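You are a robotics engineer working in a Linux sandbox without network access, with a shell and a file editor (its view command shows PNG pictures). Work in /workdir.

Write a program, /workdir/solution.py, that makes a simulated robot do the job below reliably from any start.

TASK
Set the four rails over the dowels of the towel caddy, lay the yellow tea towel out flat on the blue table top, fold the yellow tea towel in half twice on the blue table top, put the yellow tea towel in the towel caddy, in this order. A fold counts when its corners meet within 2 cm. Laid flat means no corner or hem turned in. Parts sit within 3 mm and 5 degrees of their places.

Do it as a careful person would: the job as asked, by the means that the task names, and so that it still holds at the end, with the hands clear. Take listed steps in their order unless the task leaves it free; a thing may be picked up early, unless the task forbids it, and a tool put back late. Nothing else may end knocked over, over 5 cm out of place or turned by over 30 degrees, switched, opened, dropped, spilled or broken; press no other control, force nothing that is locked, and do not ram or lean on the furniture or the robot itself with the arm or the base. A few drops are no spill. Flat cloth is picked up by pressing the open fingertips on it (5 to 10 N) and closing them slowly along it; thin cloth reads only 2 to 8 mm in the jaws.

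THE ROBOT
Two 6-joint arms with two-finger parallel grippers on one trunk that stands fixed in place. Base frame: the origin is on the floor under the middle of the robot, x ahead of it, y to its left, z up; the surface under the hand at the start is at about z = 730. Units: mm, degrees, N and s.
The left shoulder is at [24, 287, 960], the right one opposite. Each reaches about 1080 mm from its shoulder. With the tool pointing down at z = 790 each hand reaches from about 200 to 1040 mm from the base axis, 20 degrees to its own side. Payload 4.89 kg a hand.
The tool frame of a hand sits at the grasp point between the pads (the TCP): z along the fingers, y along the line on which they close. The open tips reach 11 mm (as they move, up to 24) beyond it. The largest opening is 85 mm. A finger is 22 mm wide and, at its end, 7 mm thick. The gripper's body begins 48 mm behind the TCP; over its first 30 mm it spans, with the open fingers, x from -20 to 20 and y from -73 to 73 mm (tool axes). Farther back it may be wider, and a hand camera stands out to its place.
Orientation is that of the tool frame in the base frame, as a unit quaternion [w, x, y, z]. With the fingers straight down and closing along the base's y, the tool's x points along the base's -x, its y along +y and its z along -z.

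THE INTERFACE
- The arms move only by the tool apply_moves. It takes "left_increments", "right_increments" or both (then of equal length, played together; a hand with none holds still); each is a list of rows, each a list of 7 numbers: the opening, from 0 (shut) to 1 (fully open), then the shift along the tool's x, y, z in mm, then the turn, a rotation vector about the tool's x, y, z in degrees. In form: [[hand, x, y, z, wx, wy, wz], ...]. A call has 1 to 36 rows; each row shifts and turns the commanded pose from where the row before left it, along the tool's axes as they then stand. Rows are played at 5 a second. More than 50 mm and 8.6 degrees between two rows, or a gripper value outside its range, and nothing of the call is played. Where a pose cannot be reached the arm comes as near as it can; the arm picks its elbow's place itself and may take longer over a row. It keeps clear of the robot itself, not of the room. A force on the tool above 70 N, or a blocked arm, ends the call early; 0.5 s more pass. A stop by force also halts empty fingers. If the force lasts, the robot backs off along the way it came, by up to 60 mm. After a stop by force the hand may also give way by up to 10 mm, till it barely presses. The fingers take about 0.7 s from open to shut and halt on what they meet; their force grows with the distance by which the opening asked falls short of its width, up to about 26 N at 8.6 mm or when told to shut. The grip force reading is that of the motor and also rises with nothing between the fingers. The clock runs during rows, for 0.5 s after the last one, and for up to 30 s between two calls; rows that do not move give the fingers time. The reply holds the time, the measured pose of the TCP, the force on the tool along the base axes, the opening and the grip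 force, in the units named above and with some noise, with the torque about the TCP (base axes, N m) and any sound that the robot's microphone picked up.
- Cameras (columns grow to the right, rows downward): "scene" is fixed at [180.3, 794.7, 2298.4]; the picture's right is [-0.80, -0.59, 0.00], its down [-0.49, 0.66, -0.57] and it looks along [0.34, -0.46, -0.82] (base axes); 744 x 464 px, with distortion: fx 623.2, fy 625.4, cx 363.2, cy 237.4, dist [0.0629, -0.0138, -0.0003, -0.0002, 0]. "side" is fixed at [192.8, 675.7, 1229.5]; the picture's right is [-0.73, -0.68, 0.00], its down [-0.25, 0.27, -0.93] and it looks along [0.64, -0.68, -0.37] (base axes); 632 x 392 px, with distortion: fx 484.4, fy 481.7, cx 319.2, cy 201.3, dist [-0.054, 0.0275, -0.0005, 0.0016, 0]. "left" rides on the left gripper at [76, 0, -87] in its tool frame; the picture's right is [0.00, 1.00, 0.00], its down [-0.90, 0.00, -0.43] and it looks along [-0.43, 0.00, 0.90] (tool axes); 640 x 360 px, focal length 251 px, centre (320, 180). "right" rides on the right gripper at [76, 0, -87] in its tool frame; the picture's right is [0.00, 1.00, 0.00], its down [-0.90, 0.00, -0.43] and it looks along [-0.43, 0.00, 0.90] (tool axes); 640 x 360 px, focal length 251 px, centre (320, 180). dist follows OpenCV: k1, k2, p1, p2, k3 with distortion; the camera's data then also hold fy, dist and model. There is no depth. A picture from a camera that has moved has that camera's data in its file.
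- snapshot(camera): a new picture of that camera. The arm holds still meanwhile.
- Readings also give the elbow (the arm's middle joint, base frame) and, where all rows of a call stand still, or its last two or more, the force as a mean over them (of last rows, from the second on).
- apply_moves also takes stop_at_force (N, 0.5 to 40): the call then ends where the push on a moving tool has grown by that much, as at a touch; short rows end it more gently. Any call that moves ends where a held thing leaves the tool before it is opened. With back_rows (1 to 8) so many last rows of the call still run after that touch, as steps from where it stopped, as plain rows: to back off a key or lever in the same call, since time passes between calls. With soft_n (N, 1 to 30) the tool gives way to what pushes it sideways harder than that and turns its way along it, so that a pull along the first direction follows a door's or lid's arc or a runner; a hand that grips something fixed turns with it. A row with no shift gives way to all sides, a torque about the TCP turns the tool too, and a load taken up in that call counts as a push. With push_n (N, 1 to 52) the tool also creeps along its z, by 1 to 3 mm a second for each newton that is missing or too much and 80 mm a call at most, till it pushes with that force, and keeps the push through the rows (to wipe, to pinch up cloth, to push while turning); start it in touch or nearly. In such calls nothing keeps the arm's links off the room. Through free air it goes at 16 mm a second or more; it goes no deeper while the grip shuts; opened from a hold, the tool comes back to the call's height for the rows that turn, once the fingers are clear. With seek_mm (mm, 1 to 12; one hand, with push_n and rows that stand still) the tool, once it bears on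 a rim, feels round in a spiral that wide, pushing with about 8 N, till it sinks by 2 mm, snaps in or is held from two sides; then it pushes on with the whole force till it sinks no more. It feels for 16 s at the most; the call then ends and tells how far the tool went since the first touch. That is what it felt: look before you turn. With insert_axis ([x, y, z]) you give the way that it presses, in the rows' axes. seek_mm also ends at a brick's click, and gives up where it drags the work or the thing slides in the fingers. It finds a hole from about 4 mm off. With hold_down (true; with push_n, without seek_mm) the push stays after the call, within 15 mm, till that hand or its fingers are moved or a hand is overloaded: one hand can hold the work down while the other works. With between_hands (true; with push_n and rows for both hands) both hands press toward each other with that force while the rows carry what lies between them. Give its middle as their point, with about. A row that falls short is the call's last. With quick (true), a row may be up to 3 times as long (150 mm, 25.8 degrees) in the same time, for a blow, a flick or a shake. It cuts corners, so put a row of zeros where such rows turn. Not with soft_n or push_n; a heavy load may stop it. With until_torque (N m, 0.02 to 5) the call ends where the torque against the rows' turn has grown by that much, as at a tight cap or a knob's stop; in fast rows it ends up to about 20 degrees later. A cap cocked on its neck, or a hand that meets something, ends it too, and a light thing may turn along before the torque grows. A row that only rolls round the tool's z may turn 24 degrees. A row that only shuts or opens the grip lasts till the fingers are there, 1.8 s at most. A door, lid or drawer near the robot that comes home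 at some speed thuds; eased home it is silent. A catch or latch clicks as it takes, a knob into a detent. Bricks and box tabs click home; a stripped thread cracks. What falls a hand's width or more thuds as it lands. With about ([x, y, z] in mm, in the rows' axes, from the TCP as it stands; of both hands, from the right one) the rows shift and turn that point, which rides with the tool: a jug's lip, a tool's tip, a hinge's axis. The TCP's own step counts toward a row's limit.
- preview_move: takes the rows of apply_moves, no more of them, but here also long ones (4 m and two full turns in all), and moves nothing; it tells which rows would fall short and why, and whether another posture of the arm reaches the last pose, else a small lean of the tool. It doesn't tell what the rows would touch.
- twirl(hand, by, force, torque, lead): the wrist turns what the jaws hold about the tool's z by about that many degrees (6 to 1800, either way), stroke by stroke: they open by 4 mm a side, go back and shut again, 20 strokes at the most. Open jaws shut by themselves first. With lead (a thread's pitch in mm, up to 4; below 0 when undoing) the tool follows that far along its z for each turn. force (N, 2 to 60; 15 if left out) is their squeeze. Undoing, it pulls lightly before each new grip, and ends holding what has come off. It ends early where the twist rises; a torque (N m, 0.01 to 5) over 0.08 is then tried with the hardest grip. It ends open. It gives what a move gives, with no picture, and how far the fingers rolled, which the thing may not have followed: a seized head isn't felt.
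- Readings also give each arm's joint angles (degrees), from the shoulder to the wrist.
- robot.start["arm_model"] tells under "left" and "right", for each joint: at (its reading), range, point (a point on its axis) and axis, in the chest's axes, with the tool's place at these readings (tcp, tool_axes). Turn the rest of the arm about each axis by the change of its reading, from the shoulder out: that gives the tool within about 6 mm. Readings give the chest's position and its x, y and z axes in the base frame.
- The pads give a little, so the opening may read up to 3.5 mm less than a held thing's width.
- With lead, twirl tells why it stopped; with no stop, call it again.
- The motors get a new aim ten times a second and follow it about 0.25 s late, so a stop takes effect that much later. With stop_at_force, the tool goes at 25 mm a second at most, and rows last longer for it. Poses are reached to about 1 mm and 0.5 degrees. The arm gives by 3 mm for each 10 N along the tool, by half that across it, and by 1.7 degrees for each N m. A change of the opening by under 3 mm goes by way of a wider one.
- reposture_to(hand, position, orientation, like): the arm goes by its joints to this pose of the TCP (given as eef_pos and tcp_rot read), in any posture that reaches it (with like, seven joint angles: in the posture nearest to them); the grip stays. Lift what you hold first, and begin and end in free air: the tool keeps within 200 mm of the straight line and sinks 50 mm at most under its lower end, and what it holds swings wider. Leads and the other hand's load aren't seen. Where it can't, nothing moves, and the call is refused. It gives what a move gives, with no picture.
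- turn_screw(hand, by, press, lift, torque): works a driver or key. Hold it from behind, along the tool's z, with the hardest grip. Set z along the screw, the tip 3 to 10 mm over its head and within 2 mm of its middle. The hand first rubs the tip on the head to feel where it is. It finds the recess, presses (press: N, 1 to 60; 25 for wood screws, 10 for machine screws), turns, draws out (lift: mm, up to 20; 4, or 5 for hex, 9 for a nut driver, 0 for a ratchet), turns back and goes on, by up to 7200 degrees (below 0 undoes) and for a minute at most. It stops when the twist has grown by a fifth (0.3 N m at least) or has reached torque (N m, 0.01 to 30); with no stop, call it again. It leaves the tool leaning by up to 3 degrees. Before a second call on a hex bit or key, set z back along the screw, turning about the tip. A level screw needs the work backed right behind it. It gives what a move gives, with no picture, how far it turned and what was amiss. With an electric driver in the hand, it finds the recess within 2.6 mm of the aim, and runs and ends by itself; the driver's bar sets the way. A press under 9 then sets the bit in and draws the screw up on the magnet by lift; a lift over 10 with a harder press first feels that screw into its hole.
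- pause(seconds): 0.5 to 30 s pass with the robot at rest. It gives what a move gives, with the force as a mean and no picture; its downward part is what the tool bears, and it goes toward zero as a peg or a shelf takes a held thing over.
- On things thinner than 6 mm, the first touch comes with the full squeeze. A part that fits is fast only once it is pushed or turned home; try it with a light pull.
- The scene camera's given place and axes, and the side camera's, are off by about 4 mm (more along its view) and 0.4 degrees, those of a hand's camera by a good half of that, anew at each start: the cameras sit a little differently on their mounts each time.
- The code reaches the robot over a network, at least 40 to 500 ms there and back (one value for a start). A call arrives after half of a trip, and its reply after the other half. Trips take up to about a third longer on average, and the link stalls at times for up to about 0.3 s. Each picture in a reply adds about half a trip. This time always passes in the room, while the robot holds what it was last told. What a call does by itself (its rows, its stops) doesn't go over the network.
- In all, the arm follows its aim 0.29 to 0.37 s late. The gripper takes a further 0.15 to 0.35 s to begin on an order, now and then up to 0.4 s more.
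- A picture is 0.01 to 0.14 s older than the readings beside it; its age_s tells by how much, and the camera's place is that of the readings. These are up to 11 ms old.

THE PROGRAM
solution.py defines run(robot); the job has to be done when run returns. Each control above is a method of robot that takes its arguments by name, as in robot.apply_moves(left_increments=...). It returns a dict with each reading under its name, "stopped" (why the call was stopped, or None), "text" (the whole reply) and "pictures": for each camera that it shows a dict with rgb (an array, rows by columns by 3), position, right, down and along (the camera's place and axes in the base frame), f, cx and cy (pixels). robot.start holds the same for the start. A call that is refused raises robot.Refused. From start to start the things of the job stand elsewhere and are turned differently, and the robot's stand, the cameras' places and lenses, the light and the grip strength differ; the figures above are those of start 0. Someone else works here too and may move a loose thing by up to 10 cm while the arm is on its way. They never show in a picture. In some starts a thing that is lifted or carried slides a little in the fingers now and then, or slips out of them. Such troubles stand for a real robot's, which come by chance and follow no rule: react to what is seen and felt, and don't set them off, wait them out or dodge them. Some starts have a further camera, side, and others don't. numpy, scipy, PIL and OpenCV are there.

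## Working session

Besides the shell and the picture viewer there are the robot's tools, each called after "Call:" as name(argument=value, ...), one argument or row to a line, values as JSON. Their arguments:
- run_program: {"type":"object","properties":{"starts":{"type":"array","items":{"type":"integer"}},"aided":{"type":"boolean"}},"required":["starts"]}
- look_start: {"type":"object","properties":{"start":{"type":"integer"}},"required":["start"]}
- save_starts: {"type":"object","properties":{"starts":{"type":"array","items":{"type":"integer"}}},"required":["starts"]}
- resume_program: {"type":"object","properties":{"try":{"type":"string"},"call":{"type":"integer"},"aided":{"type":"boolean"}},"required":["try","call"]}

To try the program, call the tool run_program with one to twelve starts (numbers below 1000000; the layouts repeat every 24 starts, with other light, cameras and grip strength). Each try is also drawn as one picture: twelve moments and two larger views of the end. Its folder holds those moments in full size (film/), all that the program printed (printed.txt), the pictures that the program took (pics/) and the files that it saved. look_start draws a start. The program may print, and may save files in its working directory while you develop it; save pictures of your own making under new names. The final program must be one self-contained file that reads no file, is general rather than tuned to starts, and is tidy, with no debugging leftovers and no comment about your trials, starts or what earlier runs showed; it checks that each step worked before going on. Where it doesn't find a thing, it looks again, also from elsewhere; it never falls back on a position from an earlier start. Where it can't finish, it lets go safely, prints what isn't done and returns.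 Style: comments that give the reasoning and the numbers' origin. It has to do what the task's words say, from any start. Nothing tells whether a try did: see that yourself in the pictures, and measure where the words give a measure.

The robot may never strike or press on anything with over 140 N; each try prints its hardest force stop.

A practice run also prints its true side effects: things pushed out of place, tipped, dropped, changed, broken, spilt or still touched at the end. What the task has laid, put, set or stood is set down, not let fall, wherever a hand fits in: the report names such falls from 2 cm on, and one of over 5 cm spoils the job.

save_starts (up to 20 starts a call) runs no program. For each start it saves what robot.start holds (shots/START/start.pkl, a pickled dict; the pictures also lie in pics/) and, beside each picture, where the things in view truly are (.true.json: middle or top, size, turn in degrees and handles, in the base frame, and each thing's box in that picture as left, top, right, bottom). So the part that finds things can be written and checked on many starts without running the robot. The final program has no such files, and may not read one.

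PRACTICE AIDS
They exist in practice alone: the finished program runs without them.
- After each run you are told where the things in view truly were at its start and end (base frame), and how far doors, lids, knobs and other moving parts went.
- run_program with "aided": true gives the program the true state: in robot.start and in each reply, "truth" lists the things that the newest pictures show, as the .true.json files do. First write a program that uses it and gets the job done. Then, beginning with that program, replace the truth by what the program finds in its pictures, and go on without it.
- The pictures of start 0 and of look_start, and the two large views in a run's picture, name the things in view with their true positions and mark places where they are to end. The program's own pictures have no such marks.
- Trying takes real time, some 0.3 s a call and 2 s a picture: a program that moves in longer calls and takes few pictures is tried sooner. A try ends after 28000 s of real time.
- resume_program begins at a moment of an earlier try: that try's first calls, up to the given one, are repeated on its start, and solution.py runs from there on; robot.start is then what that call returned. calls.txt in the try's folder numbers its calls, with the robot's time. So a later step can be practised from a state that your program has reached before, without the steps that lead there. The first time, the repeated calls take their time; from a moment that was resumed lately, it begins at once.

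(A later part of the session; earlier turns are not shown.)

Call:
run_program(
  starts=[63,66,79,80,81,82,83,85,86,91,92,94],
  aided=true,
)

```text
start 63: the program ran to its end; ended at 713 s after 341 calls; force stops 0; side effects: none; picture: runs/058_start63/film.png
truly, at the start (base frame, mm): caddy rail middle [765.0, -386.0, 750.0], turned -178.0 degrees; caddy rail middle [839.0, -451.0, 750.0], turned -1.0 degrees; caddy rail middle [811.0, -638.0, 750.0], turned -145.0 degrees; caddy rail middle [820.0, -512.0, 750.0], turned -11.0 degrees; yellow tea towel middle [818.0, 129.0, 754.0], its own corners [[893.0, 180.0, 731.0], [889.0, 58.0, 733.0], [843.0, 79.0, 790.0], [816.0, 227.0, 731.0]], 21% lying open; blue table top top [860.0, -90.0, 730.0], turned -90.0 degrees; towel caddy top [785.0, -225.0, 742.0], turned -90.0 degrees; towel caddy middle [785.0, -225.0, 743.0], turned -90.0 degrees
truly, at the end (base frame, mm): caddy rail middle [935.0, -225.0, 762.0], turned -90.0 degrees; caddy rail middle [635.0, -224.0, 762.0], turned 90.0 degrees; caddy rail middle [784.0, -341.0, 762.0], turned -180.0 degrees; caddy rail middle [786.0, -108.0, 762.0], turned 0.0 degrees; yellow tea towel middle [798.0, -227.0, 746.0], its own corners [[914.0, -313.0, 748.0], [913.0, -317.0, 743.0], [910.0, -314.0, 745.0], [912.0, -312.0, 746.0]], 26% lying open; blue table top top [860.0, -90.0, 730.0], turned -90.0 degrees; towel caddy top [785.0, -224.0, 742.0], turned -90.0 degrees; towel caddy middle [785.0, -224.0, 743.0], turned -90.0 degrees
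rails: stopped in row 19 (right hand): the held thing left the tool; the commanded pose is now th 63
The rails are set, and the towel lies folded in the caddy.

start 66: the program ran to its end; ended at 691 s after 319 calls; force stops 0; side effects: none; picture: runs/058_start66/film.png
truly, at the start (base frame, mm): caddy rail middle [763.0, -190.0, 750.0], turned 6.0 degrees; caddy rail middle [807.0, -246.0, 750.0], turned -6.0 degrees; caddy rail middle [823.0, -428.0, 750.0], turned -171.0 degrees; caddy rail middle [738.0, -327.0, 750.0], turned 18.0 degrees; yellow tea towel middle [785.0, 436.0, 754.0], its own corners [[846.0, 504.0, 731.0], [864.0, 382.0, 733.0], [797.0, 376.0, 812.0], [739.0, 549.0, 731.0]], 22% lying open; blue table top top [860.0, 110.0, 730.0], turned -90.0 degrees; towel caddy top [785.0, -25.0, 742.0], turned -90.0 degrees; towel caddy middle [785.0, -25.0, 743.0], turned -90.0 degrees
truly, at the end (base frame, mm): caddy rail middle [935.0, -25.0, 762.0], turned 90.0 degrees; caddy rail middle [634.0, -27.0, 762.0], turned 90.0 degrees; caddy rail middle [785.0, -142.0, 762.0], turned -180.0 degrees; caddy rail middle [784.0, 90.0, 762.0], turned 0.0 degrees; yellow tea towel middle [779.0, -26.0, 746.0], its own corners [[902.0, -116.0, 744.0], [886.0, -109.0, 746.0], [890.0, -108.0, 751.0], [902.0, -114.0, 743.0]], 26% lying open; blue table top top [860.0, 110.0, 730.0], turned -90.0 degrees; towel caddy top [785.0, -26.0, 742.0], turned -90.0 degrees; tea towel middle [350.0, -768.0, 915.0], its own corners [[191.0, -643.0, 913.0], [193.0, -648.0, 915.0], [199.0, -647.0, 916.0], [204.0, -648.0, 918.0]], 26% lying open
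The rails are set, and the towel lies folded in the caddy.

start 79: the program ran to its end; ended at 890 s after 426 calls; force stops 0; side effects: none; picture: runs/058_start79/film.png
truly, at the start (base frame, mm): caddy rail middle [750.0, -297.0, 750.0], turned 0.0 degrees; caddy rail middle [737.0, -444.0, 750.0], turned -11.0 degrees; caddy rail middle [799.0, -368.0, 750.0], turned -1.0 degrees; caddy rail middle [776.0, -545.0, 750.0], turned 159.0 degrees; yellow tea towel middle [736.0, 253.0, 754.0], its own corners [[816.0, 306.0, 731.0], [786.0, 169.0, 734.0], [709.0, 203.0, 818.0], [745.0, 370.0, 737.0]], 21% lying open; blue table top top [860.0, 10.0, 730.0], turned -90.0 degrees; towel caddy top [785.0, -125.0, 742.0], turned -90.0 degrees; towel caddy middle [785.0, -125.0, 743.0], turned -90.0 degrees; caddy leaflet middle [1044.0, -201.0, 870.0], turned -89.0 degrees
truly, at the end (base frame, mm): caddy rail middle [935.0, -126.0, 762.0], turned 90.0 degrees; caddy rail middle [785.0, -10.0, 762.0], turned 0.0 degrees; caddy rail middle [634.0, -124.0, 762.0], turned 90.0 degrees; caddy rail middle [783.0, -242.0, 762.0], turned 179.0 degrees; yellow tea towel middle [795.0, -127.0, 746.0], its own corners [[908.0, -216.0, 743.0], [912.0, -211.0, 753.0], [911.0, -213.0, 746.0], [911.0, -217.0, 744.0]], 26% lying open; blue table top top [860.0, 10.0, 730.0], turned -90.0 degrees; towel caddy top [784.0, -126.0, 742.0], turned -90.0 degrees
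rails: stopped in row 12 (right hand): the held thing left the tool; the commanded pose is now th 42
rails: stopped in row 15 (right hand): the held thing left the tool; the commanded pose is now th 171
spreading: the towel is not in the fingers 256
The rails are set, and the towel lies folded in the caddy.

start 80: the program ran to its end; ended at 732 s after 322 calls; force stops 0; side effects: none; picture: runs/058_start80/film.png
truly, at the start (base frame, mm): caddy rail middle [827.0, -186.0, 750.0], turned 1.0 degrees; caddy rail middle [795.0, -247.0, 750.0], turned -4.0 degrees; caddy rail middle [730.0, -318.0, 750.0], turned 1.0 degrees; caddy rail middle [789.0, -458.0, 750.0], turned -15.0 degrees; yellow tea towel middle [732.0, 377.0, 753.0], its own corners [[800.0, 449.0, 731.0], [814.0, 323.0, 732.0], [761.0, 324.0, 798.0], [709.0, 472.0, 732.0]], 21% lying open; blue table top top [860.0, 110.0, 730.0], turned -90.0 degrees; towel caddy top [785.0, -25.0, 742.0], turned -90.0 degrees; towel caddy middle [785.0, -25.0, 743.0], turned -90.0 degrees; caddy leaflet middle [1048.0, -140.0, 870.0], turned -91.0 degrees
truly, at the end (base frame, mm): caddy rail middle [936.0, -25.0, 762.0], turned 90.0 degrees; caddy rail middle [636.0, -24.0, 762.0], turned 90.0 degrees; caddy rail middle [786.0, 91.0, 762.0], turned 0.0 degrees; caddy rail middle [785.0, -141.0, 762.0], turned 0.0 degrees; yellow tea towel middle [779.0, -31.0, 746.0], its own corners [[910.0, -110.0, 745.0], [888.0, -110.0, 753.0], [888.0, -106.0, 757.0], [910.0, -110.0, 743.0]], 26% lying open; blue table top top [860.0, 110.0, 730.0], turned -90.0 degrees; towel caddy top [785.0, -25.0, 742.0], turned -90.0 degrees; tea towel middle [350.0, -768.0, 915.0], its own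 corners [[191.0, -643.0, 913.0], [193.0, -648.0, 915.0], [199.0, -647.0, 916.0], [204.0, -648.0, 918.0]], 26% lying open
The rails are set, and the towel lies folded in the caddy.

start 81: the program ran to its end; ended at 589 s after 346 calls; force stops 0; side effects: none; picture: runs/058_start81/film.png
truly, at the start (base frame, mm): caddy rail middle [724.0, -273.0, 750.0], turned 0.0 degrees; caddy rail middle [777.0, -321.0, 750.0], turned -1.0 degrees; caddy rail middle [723.0, -540.0, 750.0], turned 4.0 degrees; caddy rail middle [719.0, -452.0, 750.0], turned -3.0 degrees; yellow tea towel middle [803.0, 351.0, 754.0], its own corners [[843.0, 431.0, 760.0], [879.0, 283.0, 731.0], [827.0, 301.0, 798.0], [779.0, 454.0, 731.0]], 21% lying open; blue table top top [860.0, 10.0, 730.0], turned -90.0 degrees; towel caddy top [785.0, -125.0, 742.0], turned -90.0 degrees; towel caddy middle [785.0, -125.0, 743.0], turned -90.0 degrees
truly, at the end (base frame, mm): caddy rail middle [618.0, -119.0, 762.0], turned 88.0 degrees; caddy rail middle [756.0, -128.0, 762.0], turned -3.0 degrees; caddy rail middle [598.0, -256.0, 761.0], turned 88.0 degrees; caddy rail middle [710.0, -309.0, 757.0], turned 47.0 degrees; yellow tea towel middle [803.0, 351.0, 754.0], its own corners [[843.0, 431.0, 760.0], [879.0, 283.0, 731.0], [827.0, 301.0, 798.0], [779.0, 454.0, 731.0]], 21% lying open; blue table top top [860.0, 10.0, 730.0], turned -90.0 degrees; towel caddy top [741.0, -126.0, 742.0], turned -93.0 degrees
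rails: stopped in row 1 (right hand): the held thing left the tool; the commanded pose is now the 45
rails: stopped in row 16 (right hand): the held thing left the tool; the commanded pose is now th 137
rails: the rail is not seen in its place 171
rails: no loose rail is to be seen 181
rails: no loose rail is to be seen 191
rails: no loose rail is to be seen 201
rails: the rail did not find its dowels 252
rails: the towel caddy is not to be seen 274
rails: the towel caddy is not to be seen 290
rails: the towel caddy is not to be seen 306
rails: the towel caddy is not to be seen 322
rails: the towel caddy is not to be seen 338
Not done: setting the four rails, laying the towel out flat, folding it twice, putting it in the caddy (only 2 of the four rails are set).

start 82: the program ran to its end; ended at 774 s after 346 calls; force stops 0; side effects: none; picture: runs/058_start82/film.png
truly, at the start (base frame, mm): caddy rail middle [774.0, -433.0, 750.0], turned -36.0 degrees; caddy rail middle [796.0, -192.0, 750.0], turned 180.0 degrees; caddy rail middle [806.0, -250.0, 750.0], turned 6.0 degrees; caddy rail middle [872.0, -322.0, 750.0], turned 3.0 degrees; yellow tea towel middle [848.0, 404.0, 754.0], its own corners [[930.0, 455.0, 731.0], [913.0, 323.0, 734.0], [864.0, 378.0, 782.0], [854.0, 518.0, 731.0]], 22% lying open; blue table top top [860.0, 110.0, 730.0], turned -90.0 degrees; towel caddy top [785.0, -25.0, 742.0], turned -90.0 degrees; tea towel middle [350.0, -768.0, 915.0], its own corners [[191.0, -643.0, 913.0], [193.0, -648.0, 915.0], [199.0, -647.0, 916.0], [204.0, -648.0, 918.0]], 26% lying open; top left unit drawer middle [270.0, -856.0, 776.0], slid to 0.0 (shut 0.0, open 600.0)
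truly, at the end (base frame, mm): caddy rail middle [787.0, -144.0, 762.0], turned -2.0 degrees; caddy rail middle [932.0, -43.0, 762.0], turned -91.0 degrees; caddy rail middle [632.0, -40.0, 762.0], turned 90.0 degrees; caddy rail middle [783.0, 75.0, 762.0], turned 0.0 degrees; yellow tea towel middle [773.0, -46.0, 746.0], its own corners [[896.0, -133.0, 746.0], [880.0, -124.0, 752.0], [883.0, -122.0, 754.0], [885.0, -138.0, 750.0]], 27% lying open; blue table top top [860.0, 110.0, 730.0], turned -90.0 degrees; towel caddy top [782.0, -42.0, 742.0], turned -90.0 degrees; tea towel middle [350.0, -768.0, 915.0], its own corners [[191.0, -643.0, 913.0], [193.0, -648.0, 915.0], [199.0, -647.0, 916.0], [204.0, -648.0, 918.0]], 26% lying open
truly, parts that move: top left unit drawer slides from 0 (shut) to 600 (open) mm: 0 at the start, 0 to 0 on the way, 0 at the end
rails: stopped in row 11 (right hand): the held thing left the tool; the commanded pose is now th 61
Not done: setting the four rails (the rail is not seen in its place).

start 83: the program ran to its end; ended at 587 s after 299 calls; force stops 0; side effects: none; picture: runs/058_start83/film.png
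truly, at the start (base frame, mm): caddy rail middle [723.0, -421.0, 750.0], turned -7.0 degrees; caddy rail middle [873.0, -634.0, 750.0], turned 171.0 degrees; caddy rail middle [803.0, -486.0, 750.0], turned -1.0 degrees; caddy rail middle [881.0, -564.0, 750.0], turned 8.0 degrees; yellow tea towel middle [815.0, 99.0, 753.0], its own corners [[890.0, 170.0, 731.0], [897.0, 36.0, 732.0], [846.0, 59.0, 768.0], [785.0, 203.0, 731.0]], 25% lying open; blue table top top [860.0, -90.0, 730.0], turned -90.0 degrees; towel caddy top [785.0, -225.0, 742.0], turned -90.0 degrees; towel caddy middle [785.0, -225.0, 743.0], turned -90.0 degrees
truly, at the end (base frame, mm): caddy rail middle [935.0, -226.0, 762.0], turned 90.0 degrees; caddy rail middle [784.0, -342.0, 762.0], turned 180.0 degrees; caddy rail middle [634.0, -226.0, 762.0], turned 90.0 degrees; caddy rail middle [785.0, -110.0, 762.0], turned 0.0 degrees; yellow tea towel middle [794.0, -230.0, 746.0], its own corners [[913.0, -312.0, 747.0], [910.0, -313.0, 744.0], [908.0, -311.0, 743.0], [914.0, -312.0, 748.0]], 26% lying open; blue table top top [860.0, -90.0, 730.0], turned -90.0 degrees; towel caddy top [784.0, -226.0, 742.0], turned -90.0 degrees; towel caddy middle [784.0, -226.0, 743.0], turned -90.0 degrees
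The rails are set, and the towel lies folded in the caddy.

start 85: the program ran to its end; ended at 693 s after 319 calls; force stops 0; side effects: none; picture: runs/058_start85/film.png
truly, at the start (base frame, mm): caddy rail middle [796.0, -277.0, 750.0], turned -2.0 degrees; caddy rail middle [745.0, -375.0, 750.0], turned -3.0 degrees; caddy rail middle [810.0, -539.0, 750.0], turned 180.0 degrees; caddy rail middle [727.0, -496.0, 750.0], turned 6.0 degrees; yellow tea towel middle [863.0, 242.0, 753.0], its own corners [[947.0, 295.0, 734.0], [935.0, 164.0, 734.0], [870.0, 224.0, 777.0], [851.0, 365.0, 731.0]], 24% lying open; blue table top top [860.0, 10.0, 730.0], turned -90.0 degrees; towel caddy top [785.0, -125.0, 742.0], turned -90.0 degrees; towel caddy middle [785.0, -125.0, 743.0], turned -90.0 degrees
truly, at the end (base frame, mm): caddy rail middle [935.0, -125.0, 762.0], turned 90.0 degrees; caddy rail middle [636.0, -126.0, 762.0], turned 90.0 degrees; caddy rail middle [786.0, -242.0, 762.0], turned 180.0 degrees; caddy rail middle [784.0, -10.0, 762.0], turned 0.0 degrees; yellow tea towel middle [793.0, -138.0, 746.0], its own corners [[917.0, -215.0, 743.0], [914.0, -213.0, 755.0], [916.0, -212.0, 752.0], [914.0, -215.0, 747.0]], 26% lying open; blue table top top [860.0, 10.0, 730.0], turned -90.0 degrees; towel caddy top [785.0, -126.0, 742.0], turned -90.0 degrees
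The rails are set, and the towel lies folded in the caddy.

start 86: the program ran to its end; ended at 636 s after 321 calls; force stops 0; side effects: none; picture: runs/058_start86/film.png
truly, at the start (base frame, mm): caddy rail middle [783.0, -230.0, 750.0], turned -3.0 degrees; caddy rail middle [821.0, -294.0, 750.0], turned 0.0 degrees; caddy rail middle [733.0, -340.0, 750.0], turned 2.0 degrees; caddy rail middle [899.0, -432.0, 750.0], turned 0.0 degrees; yellow tea towel middle [842.0, 313.0, 755.0], its own corners [[890.0, 410.0, 731.0], [937.0, 268.0, 734.0], [863.0, 299.0, 782.0], [744.0, 413.0, 731.0]], 22% lying open; blue table top top [860.0, 60.0, 730.0], turned -90.0 degrees; towel caddy top [785.0, -75.0, 742.0], turned -90.0 degrees; towel caddy middle [785.0, -75.0, 743.0], turned -90.0 degrees
truly, at the end (base frame, mm): caddy rail middle [934.0, -76.0, 762.0], turned 90.0 degrees; caddy rail middle [634.0, -76.0, 762.0], turned 90.0 degrees; caddy rail middle [783.0, 41.0, 762.0], turned 0.0 degrees; caddy rail middle [783.0, -192.0, 762.0], turned 0.0 degrees; yellow tea towel middle [771.0, -73.0, 746.0], its own corners [[883.0, -161.0, 747.0], [884.0, -165.0, 745.0], [884.0, -164.0, 743.0], [885.0, -160.0, 752.0]], 26% lying open; blue table top top [860.0, 60.0, 730.0], turned -90.0 degrees; towel caddy top [784.0, -76.0, 742.0], turned -90.0 degrees
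The rails are set, and the towel lies folded in the caddy.

start 91: the program ran to its end; ended at 892 s after 372 calls; force stops 0; side effects: none; picture: runs/058_start91/film.png
truly, at the start (base frame, mm): caddy rail middle [785.0, -220.0, 750.0], turned 4.0 degrees; caddy rail middle [753.0, -463.0, 750.0], turned -17.0 degrees; caddy rail middle [834.0, -307.0, 750.0], turned 8.0 degrees; caddy rail middle [868.0, -385.0, 750.0], turned -178.0 degrees; yellow tea towel middle [844.0, 374.0, 753.0], its own corners [[910.0, 443.0, 731.0], [926.0, 321.0, 733.0], [854.0, 331.0, 805.0], [834.0, 475.0, 737.0]], 22% lying open; blue table top top [860.0, 110.0, 730.0], turned -90.0 degrees; towel caddy top [785.0, -25.0, 742.0], turned -90.0 degrees; towel caddy middle [785.0, -25.0, 743.0], turned -90.0 degrees
truly, at the end (base frame, mm): caddy rail middle [935.0, -25.0, 762.0], turned 90.0 degrees; caddy rail middle [785.0, -141.0, 762.0], turned 0.0 degrees; caddy rail middle [635.0, -25.0, 762.0], turned 90.0 degrees; caddy rail middle [785.0, 91.0, 762.0], turned -180.0 degrees; yellow tea towel middle [784.0, -29.0, 746.0], its own corners [[907.0, -109.0, 743.0], [897.0, -113.0, 746.0], [898.0, -110.0, 749.0], [908.0, -106.0, 743.0]], 27% lying open; blue table top top [860.0, 110.0, 730.0], turned -90.0 degrees; towel caddy top [785.0, -25.0, 742.0], turned -90.0 degrees; tea towel middle [350.0, -768.0, 915.0], its own corners [[191.0, -643.0, 913.0], [193.0, -648.0, 915.0], [199.0, -647.0, 916.0], [204.0, -648.0, 918.0]], 26% lying open
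The rails are set, and the towel lies folded in the caddy.

start 92: the program ran to its end; ended at 728 s after 332 calls; force stops 0; side effects: none; picture: runs/058_start92/film.png
truly, at the start (base frame, mm): caddy rail middle [811.0, -634.0, 750.0], turned 10.0 degrees; caddy rail middle [720.0, -422.0, 750.0], turned -6.0 degrees; caddy rail middle [771.0, -491.0, 750.0], turned -2.0 degrees; caddy rail middle [816.0, -557.0, 750.0], turned -3.0 degrees; yellow tea towel middle [832.0, 120.0, 754.0], its own corners [[872.0, 211.0, 731.0], [935.0, 94.0, 733.0], [855.0, 82.0, 808.0], [754.0, 207.0, 731.0]], 22% lying open; blue table top top [860.0, -90.0, 730.0], turned -90.0 degrees; towel caddy top [785.0, -225.0, 742.0], turned -90.0 degrees; tea towel middle [350.0, -968.0, 915.0], its own corners [[192.0, -843.0, 913.0], [193.0, -848.0, 915.0], [200.0, -847.0, 916.0], [205.0, -847.0, 918.0]], 26% lying open; top left unit drawer middle [270.0, -1056.0, 776.0], slid to 0.0 (shut 0.0, open 600.0)
truly, at the end (base frame, mm): caddy rail middle [785.0, -340.0, 762.0], turned 0.0 degrees; caddy rail middle [935.0, -224.0, 762.0], turned 90.0 degrees; caddy rail middle [635.0, -225.0, 762.0], turned 90.0 degrees; caddy rail middle [784.0, -109.0, 762.0], turned 0.0 degrees; yellow tea towel middle [785.0, -227.0, 746.0], its own corners [[899.0, -302.0, 754.0], [907.0, -315.0, 743.0], [905.0, -313.0, 745.0], [896.0, -309.0, 746.0]], 27% lying open; blue table top top [860.0, -90.0, 730.0], turned -90.0 degrees; towel caddy top [785.0, -225.0, 742.0], turned -90.0 degrees; towel caddy middle [785.0, -225.0, 743.0], turned -90.0 degrees
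truly, parts that move: top left unit drawer slides from 0 (shut) to 600 (open) mm: 0 at the start, 0 to 0 on the way, 0 at the end
The rails are set, and the towel lies folded in the caddy.

start 94: the program ran to its end; ended at 720 s after 329 calls; force stops 0; side effects: none; picture: runs/058_start94/film.png
truly, at the start (base frame, mm): caddy rail middle [790.0, -187.0, 750.0], turned -5.0 degrees; caddy rail middle [792.0, -239.0, 750.0], turned -2.0 degrees; caddy rail middle [789.0, -278.0, 750.0], turned 0.0 degrees; caddy rail middle [668.0, -415.0, 750.0], turned -113.0 degrees; yellow tea towel middle [732.0, 344.0, 755.0], its own corners [[785.0, 425.0, 731.0], [823.0, 303.0, 732.0], [748.0, 295.0, 815.0], [696.0, 440.0, 735.0]], 21% lying open; blue table top top [860.0, 110.0, 730.0], turned -90.0 degrees; towel caddy top [785.0, -25.0, 742.0], turned -90.0 degrees; towel caddy middle [785.0, -25.0, 743.0], turned -90.0 degrees
truly, at the end (base frame, mm): caddy rail middle [936.0, -26.0, 762.0], turned 90.0 degrees; caddy rail middle [636.0, -25.0, 762.0], turned 89.0 degrees; caddy rail middle [787.0, 90.0, 762.0], turned 0.0 degrees; caddy rail middle [785.0, -142.0, 762.0], turned -180.0 degrees; yellow tea towel middle [787.0, -26.0, 745.0], its own corners [[901.0, -107.0, 748.0], [905.0, -113.0, 743.0], [906.0, -110.0, 745.0], [903.0, -108.0, 746.0]], 27% lying open; blue table top top [860.0, 110.0, 730.0], turned -90.0 degrees; towel caddy top [786.0, -26.0, 742.0], turned -90.0 degrees; tea towel middle [350.0, -768.0, 915.0], its own corners [[191.0, -643.0, 913.0], [193.0, -648.0, 915.0], [199.0, -647.0, 916.0], [204.0, -648.0, 918.0]], 26% lying open
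The rails are set, and the towel lies folded in the caddy.
```

```bash
cd /workdir; sed -n 140,344p dev/p3_rails.py; cut -c1-200 runs/058_start81/notes.log | head -90
```

```text
                return
        raise Trouble("only %d of the four rails are set" % len(station.railed))

    def on_board(self, xy, margin=0.0):
        caddy = self.station.caddy
        return (np.abs((xy - caddy[:2]) @ rotation2(caddy[2])) < BOARD / 2 + margin).all()

    def loose_rails(self, view):
        """The rails that stand on the table or on the board, other than those that are set."""
        caddy = self.station.caddy
        rails = [r for r in find_rails(view, TABLE + RAIL_HEIGHT, (560, -820), (1040, caddy[1] + 300))
                 if r.middle[0] < 960 and not self.on_board(r.middle, 12)]
        for r in find_rails(view, BOARD_TOP + RAIL_HEIGHT, caddy[:2] - 200, caddy[:2] + 200):
            if self.on_board(r.middle) and all(np.linalg.norm(r.middle - slot(caddy, s).middle) > 15 for s in self.station.railed):
                rails.append(r)
        return rails

    def next_rail(self):
        """A standing rail, measured from close above. A fallen one is stood up first, giving None."""
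        station = self.station
        wanted = 4 - len(station.railed)
        views, standing = [], []
        for offset in (None, (-30, -280), (90, -380), (-60, -420), (50, -30)):
            views.append(station.find_caddy() if offset is None else station.look("right", station.caddy[:2] + offset, 420))
            standing += [r for r in self.loose_rails(views[-1]) if all(np.linalg.norm(r.middle - s.middle) > 15 for s in standing)]
            if len(standing) >= wanted:
                break
        else:
            fallen = self.fallen_rail(views, standing + [slot(station.caddy, s) for s in station.railed])
            if fallen is not None:
                return self.stand_up(fallen)
        NOTE("standing", len(standing), "views", len(views))
        # Nearest first, so that no rail is carried over another.
        for rough in sorted(standing, key=lambda r: abs(r.middle[1] - station.caddy[1])):
            for rail in self.loose_rails(station.look("right", rough.middle, 310, rough.yaw)):
                if np.linalg.norm(rail.middle - rough.middle) < 15:
                    return rail
        raise Trouble("no loose rail is to be seen")

    def tilt_for(self, *rails):
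        return self.arms.tilt_for([("right", at(r.middle, r.top), r.yaw) for r in rails], most=30)

    def pick(self, rail, tilt):
        """Grip a standing rail by its middle; returns the height of the TCP over the rail's top."""
        arms, R = self.arms, facing(rail.yaw, tilt)
        along = direction(rail.yaw)
        arms.follow({"right": [(at(rail.middle, rail.top + 70), R, RAIL_OPENING), (at(rail.middle, rail.top + 32),)]})
        arms.trim("right", at(rail.middle, rail.top + 32), R, within=1.0)
        if held_hole(self.station.view("right"), rail.middle - along * HOLE_PITCH / 2, along, rail.top) is None:
            raise Trouble("the rail is no longer where it was seen")
        # The pads then cover two thirds of the rail's height; a tipped hand stays higher for its camera's sake.
        if arms.go("right", at(rail.middle, rail.top - 4 + tilt / 4), step=8, stop_at_force=6):
            raise Trouble("the fingers met something beside the rail")
        arms.go("right", opening=0)
        if abs(arms.width("right") - RAIL_THICK) > 3:
            raise Trouble("the fingers did not close on a rail")
        return arms.pose("right")[0][2] - rail.top

    def in_hand(self, over):
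        """Where the held rail's middle and top are, from the TCP; it may have slid since it was gripped."""
        view = self.station.view("right")
        if self.arms.width("right") < RAIL_THICK / 2:
            raise Slipped("the rail has left the fingers")
        p, R = self.arms.pose("right")
        along = unit(-R[:2, 0])
        top = held_top(view, p[:2], along, p[2] - over)
        NOTE("slide", round(top - (p[2] - over), 1))
        top = top if abs(top - (p[2] - over)) > 2 else p[2] - over
        hole = held_hole(view, p[:2] - along * HOLE_PITCH / 2, along, top)
        if hole is None:
            raise Trouble("the rail has slid too far in the fingers")
        return along * ((hole - p[:2]) @ along + HOLE_PITCH / 2), p[2] - top

    def set_rail(self, rail, side):
        arms, caddy = self.arms, self.station.caddy
        place = slot(caddy, side)
        tilt = self.tilt_for(rail, place)
        over = self.pick(rail, tilt)
        R = facing(place.yaw, tilt)
        # The rail turns over the middle of the board and comes to its dowels low and from inside,
        # away from the leaflet and from the table's edge.
        inside = place.middle + 45 * unit(caddy[:2] - place.middle)
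        way = [rail.middle, caddy[:2], inside] if side % 2 == 0 else [rail.middle, inside]
        arms.follow({"right": [(at(xy, RAIL_CLEAR + over), R if k else None) for k, xy in enumerate(way)]}, step=24)
        for seek in (4, 7):
            offset, over = self.in_hand(over)
            xy, seat = place.middle - offset, place.top + over
            hover = seat + DOWEL_LENGTH + 6
            arms.follow({"right": [(at(inside, hover),), (at(xy, hover),)]}, step=16)
            arms.trim("right", at(xy, hover), R)
            arms.go("right", at(xy, seat - 3), step=4, stop_at_force=4)
            NOTE("side", side, "tilt", tilt, "off", offset.round(1), "contact", (arms.pose("right")[0] - at(xy, seat)).round(1))
            if arms.pose("right")[0][2] > seat + 4:
                arms.press("right", 15, seek_mm=seek)
                NOTE("  seek", (arms.pose("right")[0] - at(xy, seat)).round(1))
            if abs(arms.pose("right")[0][2] - seat) < 6:
                break
            arms.follow({"right": [(at(arms.aim["right"][0], hover),), (at(inside, hover), R)]}, step=12)
        else:
            raise Trouble("the rail did not find its dowels")
        arms.press("right", 20, rows=5)
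        place = place._replace(middle=arms.pose("right")[0][:2] + offset)      # a seek may drag the caddy along
        arms.go("right", arms.aim["right"][0] + 3 * UP, opening=RAIL_OPENING)
        arms.rise("right", place.top + 70)
        self.check_seat(place)
        self.station.railed.add(side)

    def check_seat(self, place):
        inward = unit(self.station.caddy[:2] - place.middle)
        for shift, height in ((25, 330), (80, 400)):
            view = self.station.look("right", place.middle + shift * inward, height, place.yaw)
            for r in find_rails(view, place.top, place.middle - 130, place.middle + 130):
                NOTE("  seat", (r.middle - place.middle).round(1), round(wrap(r.yaw - place.yaw, 180), 1))
                if np.linalg.norm(r.middle - place.middle) < 5 and abs(wrap(r.yaw - place.yaw, 180)) < 3:
                    return
        raise Trouble("the rail is not seen in its place")

    def put_on_board(self, hand, xy, opening):
        """Put a held rail down on the board, which is flat, free and far from the table's edges."""
        arms, caddy = self.arms, self.station.caddy
        tilt = np.degrees(np.arcsin(-arms.aim[hand][1][2, 0]))
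        arms.rise(hand, RAIL_CLEAR + 5, step=24)
        arms.go(hand, at(xy, RAIL_CLEAR + 5), facing(caddy[2], tilt), step=24)
        arms.go(hand, at(xy, BOARD_TOP + 10), step=6, stop_at_force=4)
        arms.go(hand, arms.aim[hand][0] + UP, opening=opening)
        arms.rise(hand, RAIL_CLEAR + 40)

    def free_hands(self):
        """After trouble: set down what is still held, and get clear."""
        arms = self.arms
        for hand in HANDS:
            with contextlib.suppress(Trouble):
                if arms.opening[hand] == 0 and arms.width(hand) > RAIL_THICK / 2:
                    spot = self.station.caddy[:2] + [-10, 45 if hand == "left" else 0]
                    self.put_on_board(hand, spot, arms.width(hand) + 12)
            arms.get_clear(hand, RAIL_CLEAR + 60)
        self.station.park("left")

    def fallen_rail(self, views, upright):
        """(x, y, yaw) of the brown bar that is none of the upright rails, or None."""
        caddy = self.station.caddy
        board = np.median(views[0].read(views[0].paleness(), caddy[:2] + grid((-100, -90), (101, 91), 5.0), BOARD_TOP))

        def bar(view, low, high, cell):
            for rail in upright:
                view.hide_rail(*rail, margin=12)                    # its shadow looks just as brown
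            return spot_patch(view, view.brown(board), (RAIL_LENGTH, RAIL_HEIGHT), TABLE + RAIL_THICK + 6, low, high, cell)

        bars = [bar(view, (600, -760), (950, caddy[1] + 200), 4.0) for view in views]
        NOTE("bars", *[np.r_[b[0], round(b[1], 2)] for b in bars])
        for rough, _ in sorted(bars, key=lambda b: -b[1])[:3]:
            view = self.station.look("right", rough[:2], 380, rough[2])
            pose, contrast = bar(view, rough[:2] - 30, rough[:2] + 30, 2.0)
            NOTE("fallen", rough, pose, round(contrast, 2))
            if contrast > 0.35:
                return pose
        return None

    def pick_lying(self, pose, shift, tilt=0):
        """Grip a fallen rail across its width, `shift` from its middle."""
        arms = self.arms
        grip, R = pose[:2] + shift * direction(pose[2]), facing(pose[2], tilt)
        arms.follow({"right": [(at(grip, TABLE + 130), R, 60), (at(grip, TABLE + 85),)]})
        arms.go("right", at(grip, TABLE + 10), step=6, stop_at_force=4)
        if arms.pose("right")[0][2] > TABLE + 60:                   # shutting here could lift a set rail off
            raise Trouble("the fingers met something beside the fallen rail")
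        arms.go("right", arms.aim["right"][0] + 5 * UP)
        arms.go("right", opening=0)
        NOTE("lying", arms.pose("right")[0], arms.width("right"))
        if not RAIL_THICK - 3 < arms.width("right") < RAIL_HEIGHT + 6:
            arms.go("right", opening=60)
            raise Trouble("the fallen rail was not caught")

    def stand_up(self, pose):
        """Bring a fallen rail to the middle of the board, where it lies flat, and roll it upright there."""
        arms, caddy = self.arms, self.station.caddy
        if np.abs((pose - caddy) * [1, 1, 2]).max() > 45:
            if pose[1] > -400 and pose[2] < -45:
                pose = pose + [0, 0, 180]          # across the table, the hand can only tip away from its shoulder
            self.pick_lying(pose, next(self.shifts), self.tilt_for(Rail(pose[:2], pose[2], TABLE + 30)))
            return self.put_on_board("right", caddy[:2], arms.width("right") + 14)
        self.pick_lying(pose, 45)
        if arms.width("right") < RAIL_HEIGHT - 5:
            return self.put_on_board("right", caddy[:2] + [45, 0], RAIL_OPENING)
        # Each hand gives half of the quarter roll by leaning toward the other. The rail's middle lies
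        # 17 mm beyond the giving TCP; the taking hand grips 4 mm below the face that is to be the top.
        middle = at(caddy[:2] + [-15, 45], RAIL_CLEAR)
        ahead = np.array([1.0, 0.0, 0.0])
        giving, taking = turn(ahead, 45) @ DOWN, turn(ahead, -45) @ DOWN
        give = middle + 45 * ahead - 17 * giving[:, 2]
        take = middle - 40 * ahead - 16 * taking[:, 2]
        arms.follow({"left": [(take - 200 * taking[:, 2], taking, 40)]})
        arms.rise("right", RAIL_CLEAR, step=24)
        arms.follow({"right": [(give, giving)]}, step=24)
        arms.go("left", take - 45 * taking[:, 2])
        arms.go("left", take, step=8, stop_at_force=6)
        arms.go("left", opening=0)
        NOTE("handover", arms.width("left"), arms.force("left"), arms.pose("left")[0] - take, arms.pose("right")[0] - give)
        if abs(arms.width("left") - RAIL_THICK) > 4:
            arms.follow({"left": [(None, None, 40), (take - 200 * taking[:, 2],)]})
            raise Trouble("the left hand missed the rail")
        arms.go("right", opening=60)
        arms.go("right", give - 200 * giving[:, 2])
        self.put_on_board("left", middle[:2] - 40 * ahead[:2], RAIL_OPENING)
        self.station.park("left")
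[4] fit [ 792. -124.    0.] [ 790.26 -124.     -0.11] [103 137 103 137] 1.0
[16] CAL left [ 785.56 -124.88    0.04] [-1.88  3.4  -2.71  0.28  0.06 -0.06] [417 502 177 542] 1.0
[20] fit [ 792. -124.    0.] [ 790.13 -123.97   -0.14] [103 137 103 137] 1.0
[32] CAL right [ 785.98 -124.93   -0.03] [-1.28 -0.55 -1.59  0.36  0.06 -0.11] [499 749 411 708] 1.0
[34] fit [ 788. -124.    0.] [ 785.92 -125.27   -0.02] [103 137 103 137] 1.0
[34] standing 4 views 1
[43] slide -1.7
[51] fit [ 788. -124.    0.] [ 785.67 -125.03    0.  ] [  4 137 103 137] 1.0
[59] bars [ 928.         -136.          -90.            0.43000001] [ 876.         -712.          -87.            0.36000001] [ 928.   -112.    -90.      0.63] [ 860.         -736.          -87.      
[61] fallen [ 928. -112.  -90.] [ 922. -132.  -90.] 0.77
[65] lying [ 922.3 -131.2  766.8] 42.1
[72] fit [ 788. -124.    0.] [ 785.7  -124.96   -0.  ] [103 137 103 137] 1.0
[80] bars [ 792.         -124.            0.            0.92000002] [ 792.         -124.            0.            0.86000001] [ 792.   -124.     -3.      0.69] [ 792.         -124.            3.      
[82] fallen [ 792. -124.    0.] [ 790. -122.    0.] 0.84
[86] lying [ 836.1 -122.   765.8] 40.0
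[92] handover 16.0 [-1.2  0.3  0.1] [-3.77669225 -1.68724462 -0.6137085 ] [-0.47669225  0.74727916 -0.22081528]
[103] fit [ 788. -124.    0.] [ 785.52 -124.74   -0.03] [103 137 103 137] 1.0
[103] standing 4 views 1
[113] slide -0.8
[119] side 0 tilt 15 off [ 0.  -0.2] contact [ 0.2  1.2 13. ]
[120]   seek [ 0.3  0.  -2.7]
[125]   seat [-0.5 -0.6] -0.2
[127] byrails [ 787.73802269 -125.0317076    -0.26549926]
[127] fit [ 787.7 -125.    -0.3] [ 786.62 -125.08   -0.03] [  0 137 103 137] 1.0
[127] standing 3 views 1
[143] byrails [ 787.18126822 -125.34729525   -0.11092601]
[143] fit [ 787.2 -125.3   -0.1] [ 786.46 -125.03   -0.02] [  0 137 103 114] 0.99
[143] standing 3 views 1
[157] slide -0.5
[163] side 2 tilt 0 off [-0.  -0.4] contact [-1.1 -0.9  9.2]
[164]   seek [-1.1 -8.5  3.7]
[175] byrails [ 769.38579172 -123.46431243   -1.79637667]
[175] fit [ 769.4 -123.5   -1.8] [ 768.66 -123.98   -1.63] [  0 137 103 101] 0.99
[175] standing 3 views 1
[185] byrails [ 769.33330881 -124.27236804   -1.57869221]
[185] fit [ 769.3 -124.3   -1.6] [ 768.85 -124.02   -1.62] [  0 137 103 102] 0.99
[185] standing 3 views 1
[195] byrails [ 769.44687437 -124.0066967    -1.64596454]
[195] fit [ 769.4 -124.    -1.6] [ 769.07 -123.97   -1.59] [  0 137 103 102] 0.99
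[195] standing 3 views 1
[205] byrails [ 769.54256507 -124.13275803   -1.60674373]
[205] fit [ 769.5 -124.1   -1.6] [ 768.97 -124.1    -1.59] [  0 137 102 102] 0.99
[205] standing 3 views 1
[215] slide -0.5
[219] side 2 tilt 0 off [-0.  -0.8] contact [-1.   1.7  0. ]
[224]   seat [ 0.5 -0.1] 0.1
[226] byrails [ 768.29522275 -123.1040182    -1.849301  ]
[226] fit [ 768.3 -123.1   -1.8] [ 768.22 -127.28   -3.13] [  0 121   0 100] 0.99
[226] standing 3 views 1
[235] slide -0.5
[241] side 1 tilt 0 off [ 0.1 -0. ] contact [ 0.9  0.8 13.9]
[242]   seek [-0.1  1.5 12.3]
[244] slide 1.0
[250] side 1 tilt 0 off [-0.6  0. ] contact [ 0.4 -0.1 12.4]
[251]   seek [-1.  -6.2 10.9]
[262] byrails None
[264] byrails None
[266] byrails None
[268] byrails None
[270] byrails None
[272] byrails None
[274] byrails None
[278] byrails None
[280] byrails None
[282] byrails None
[284] byrails None
[286] byrails None
[288] byrails None
[290] byrails None
[294] byrails None
[296] byrails None
[298] byrails None
[300] byrails None
[302] byrails None
[304] byrails None
[306] byrails None
[310] byrails None
[312] byrails None
[314] byrails None
[316] byrails None
[318] byrails None
[320] byrails None
[322] byrails None
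[326] byrails None
[328] byrails None
[330] byrails None
[332] byrails None
[334] byrails None
[336] byrails None
[338] byrails None
```

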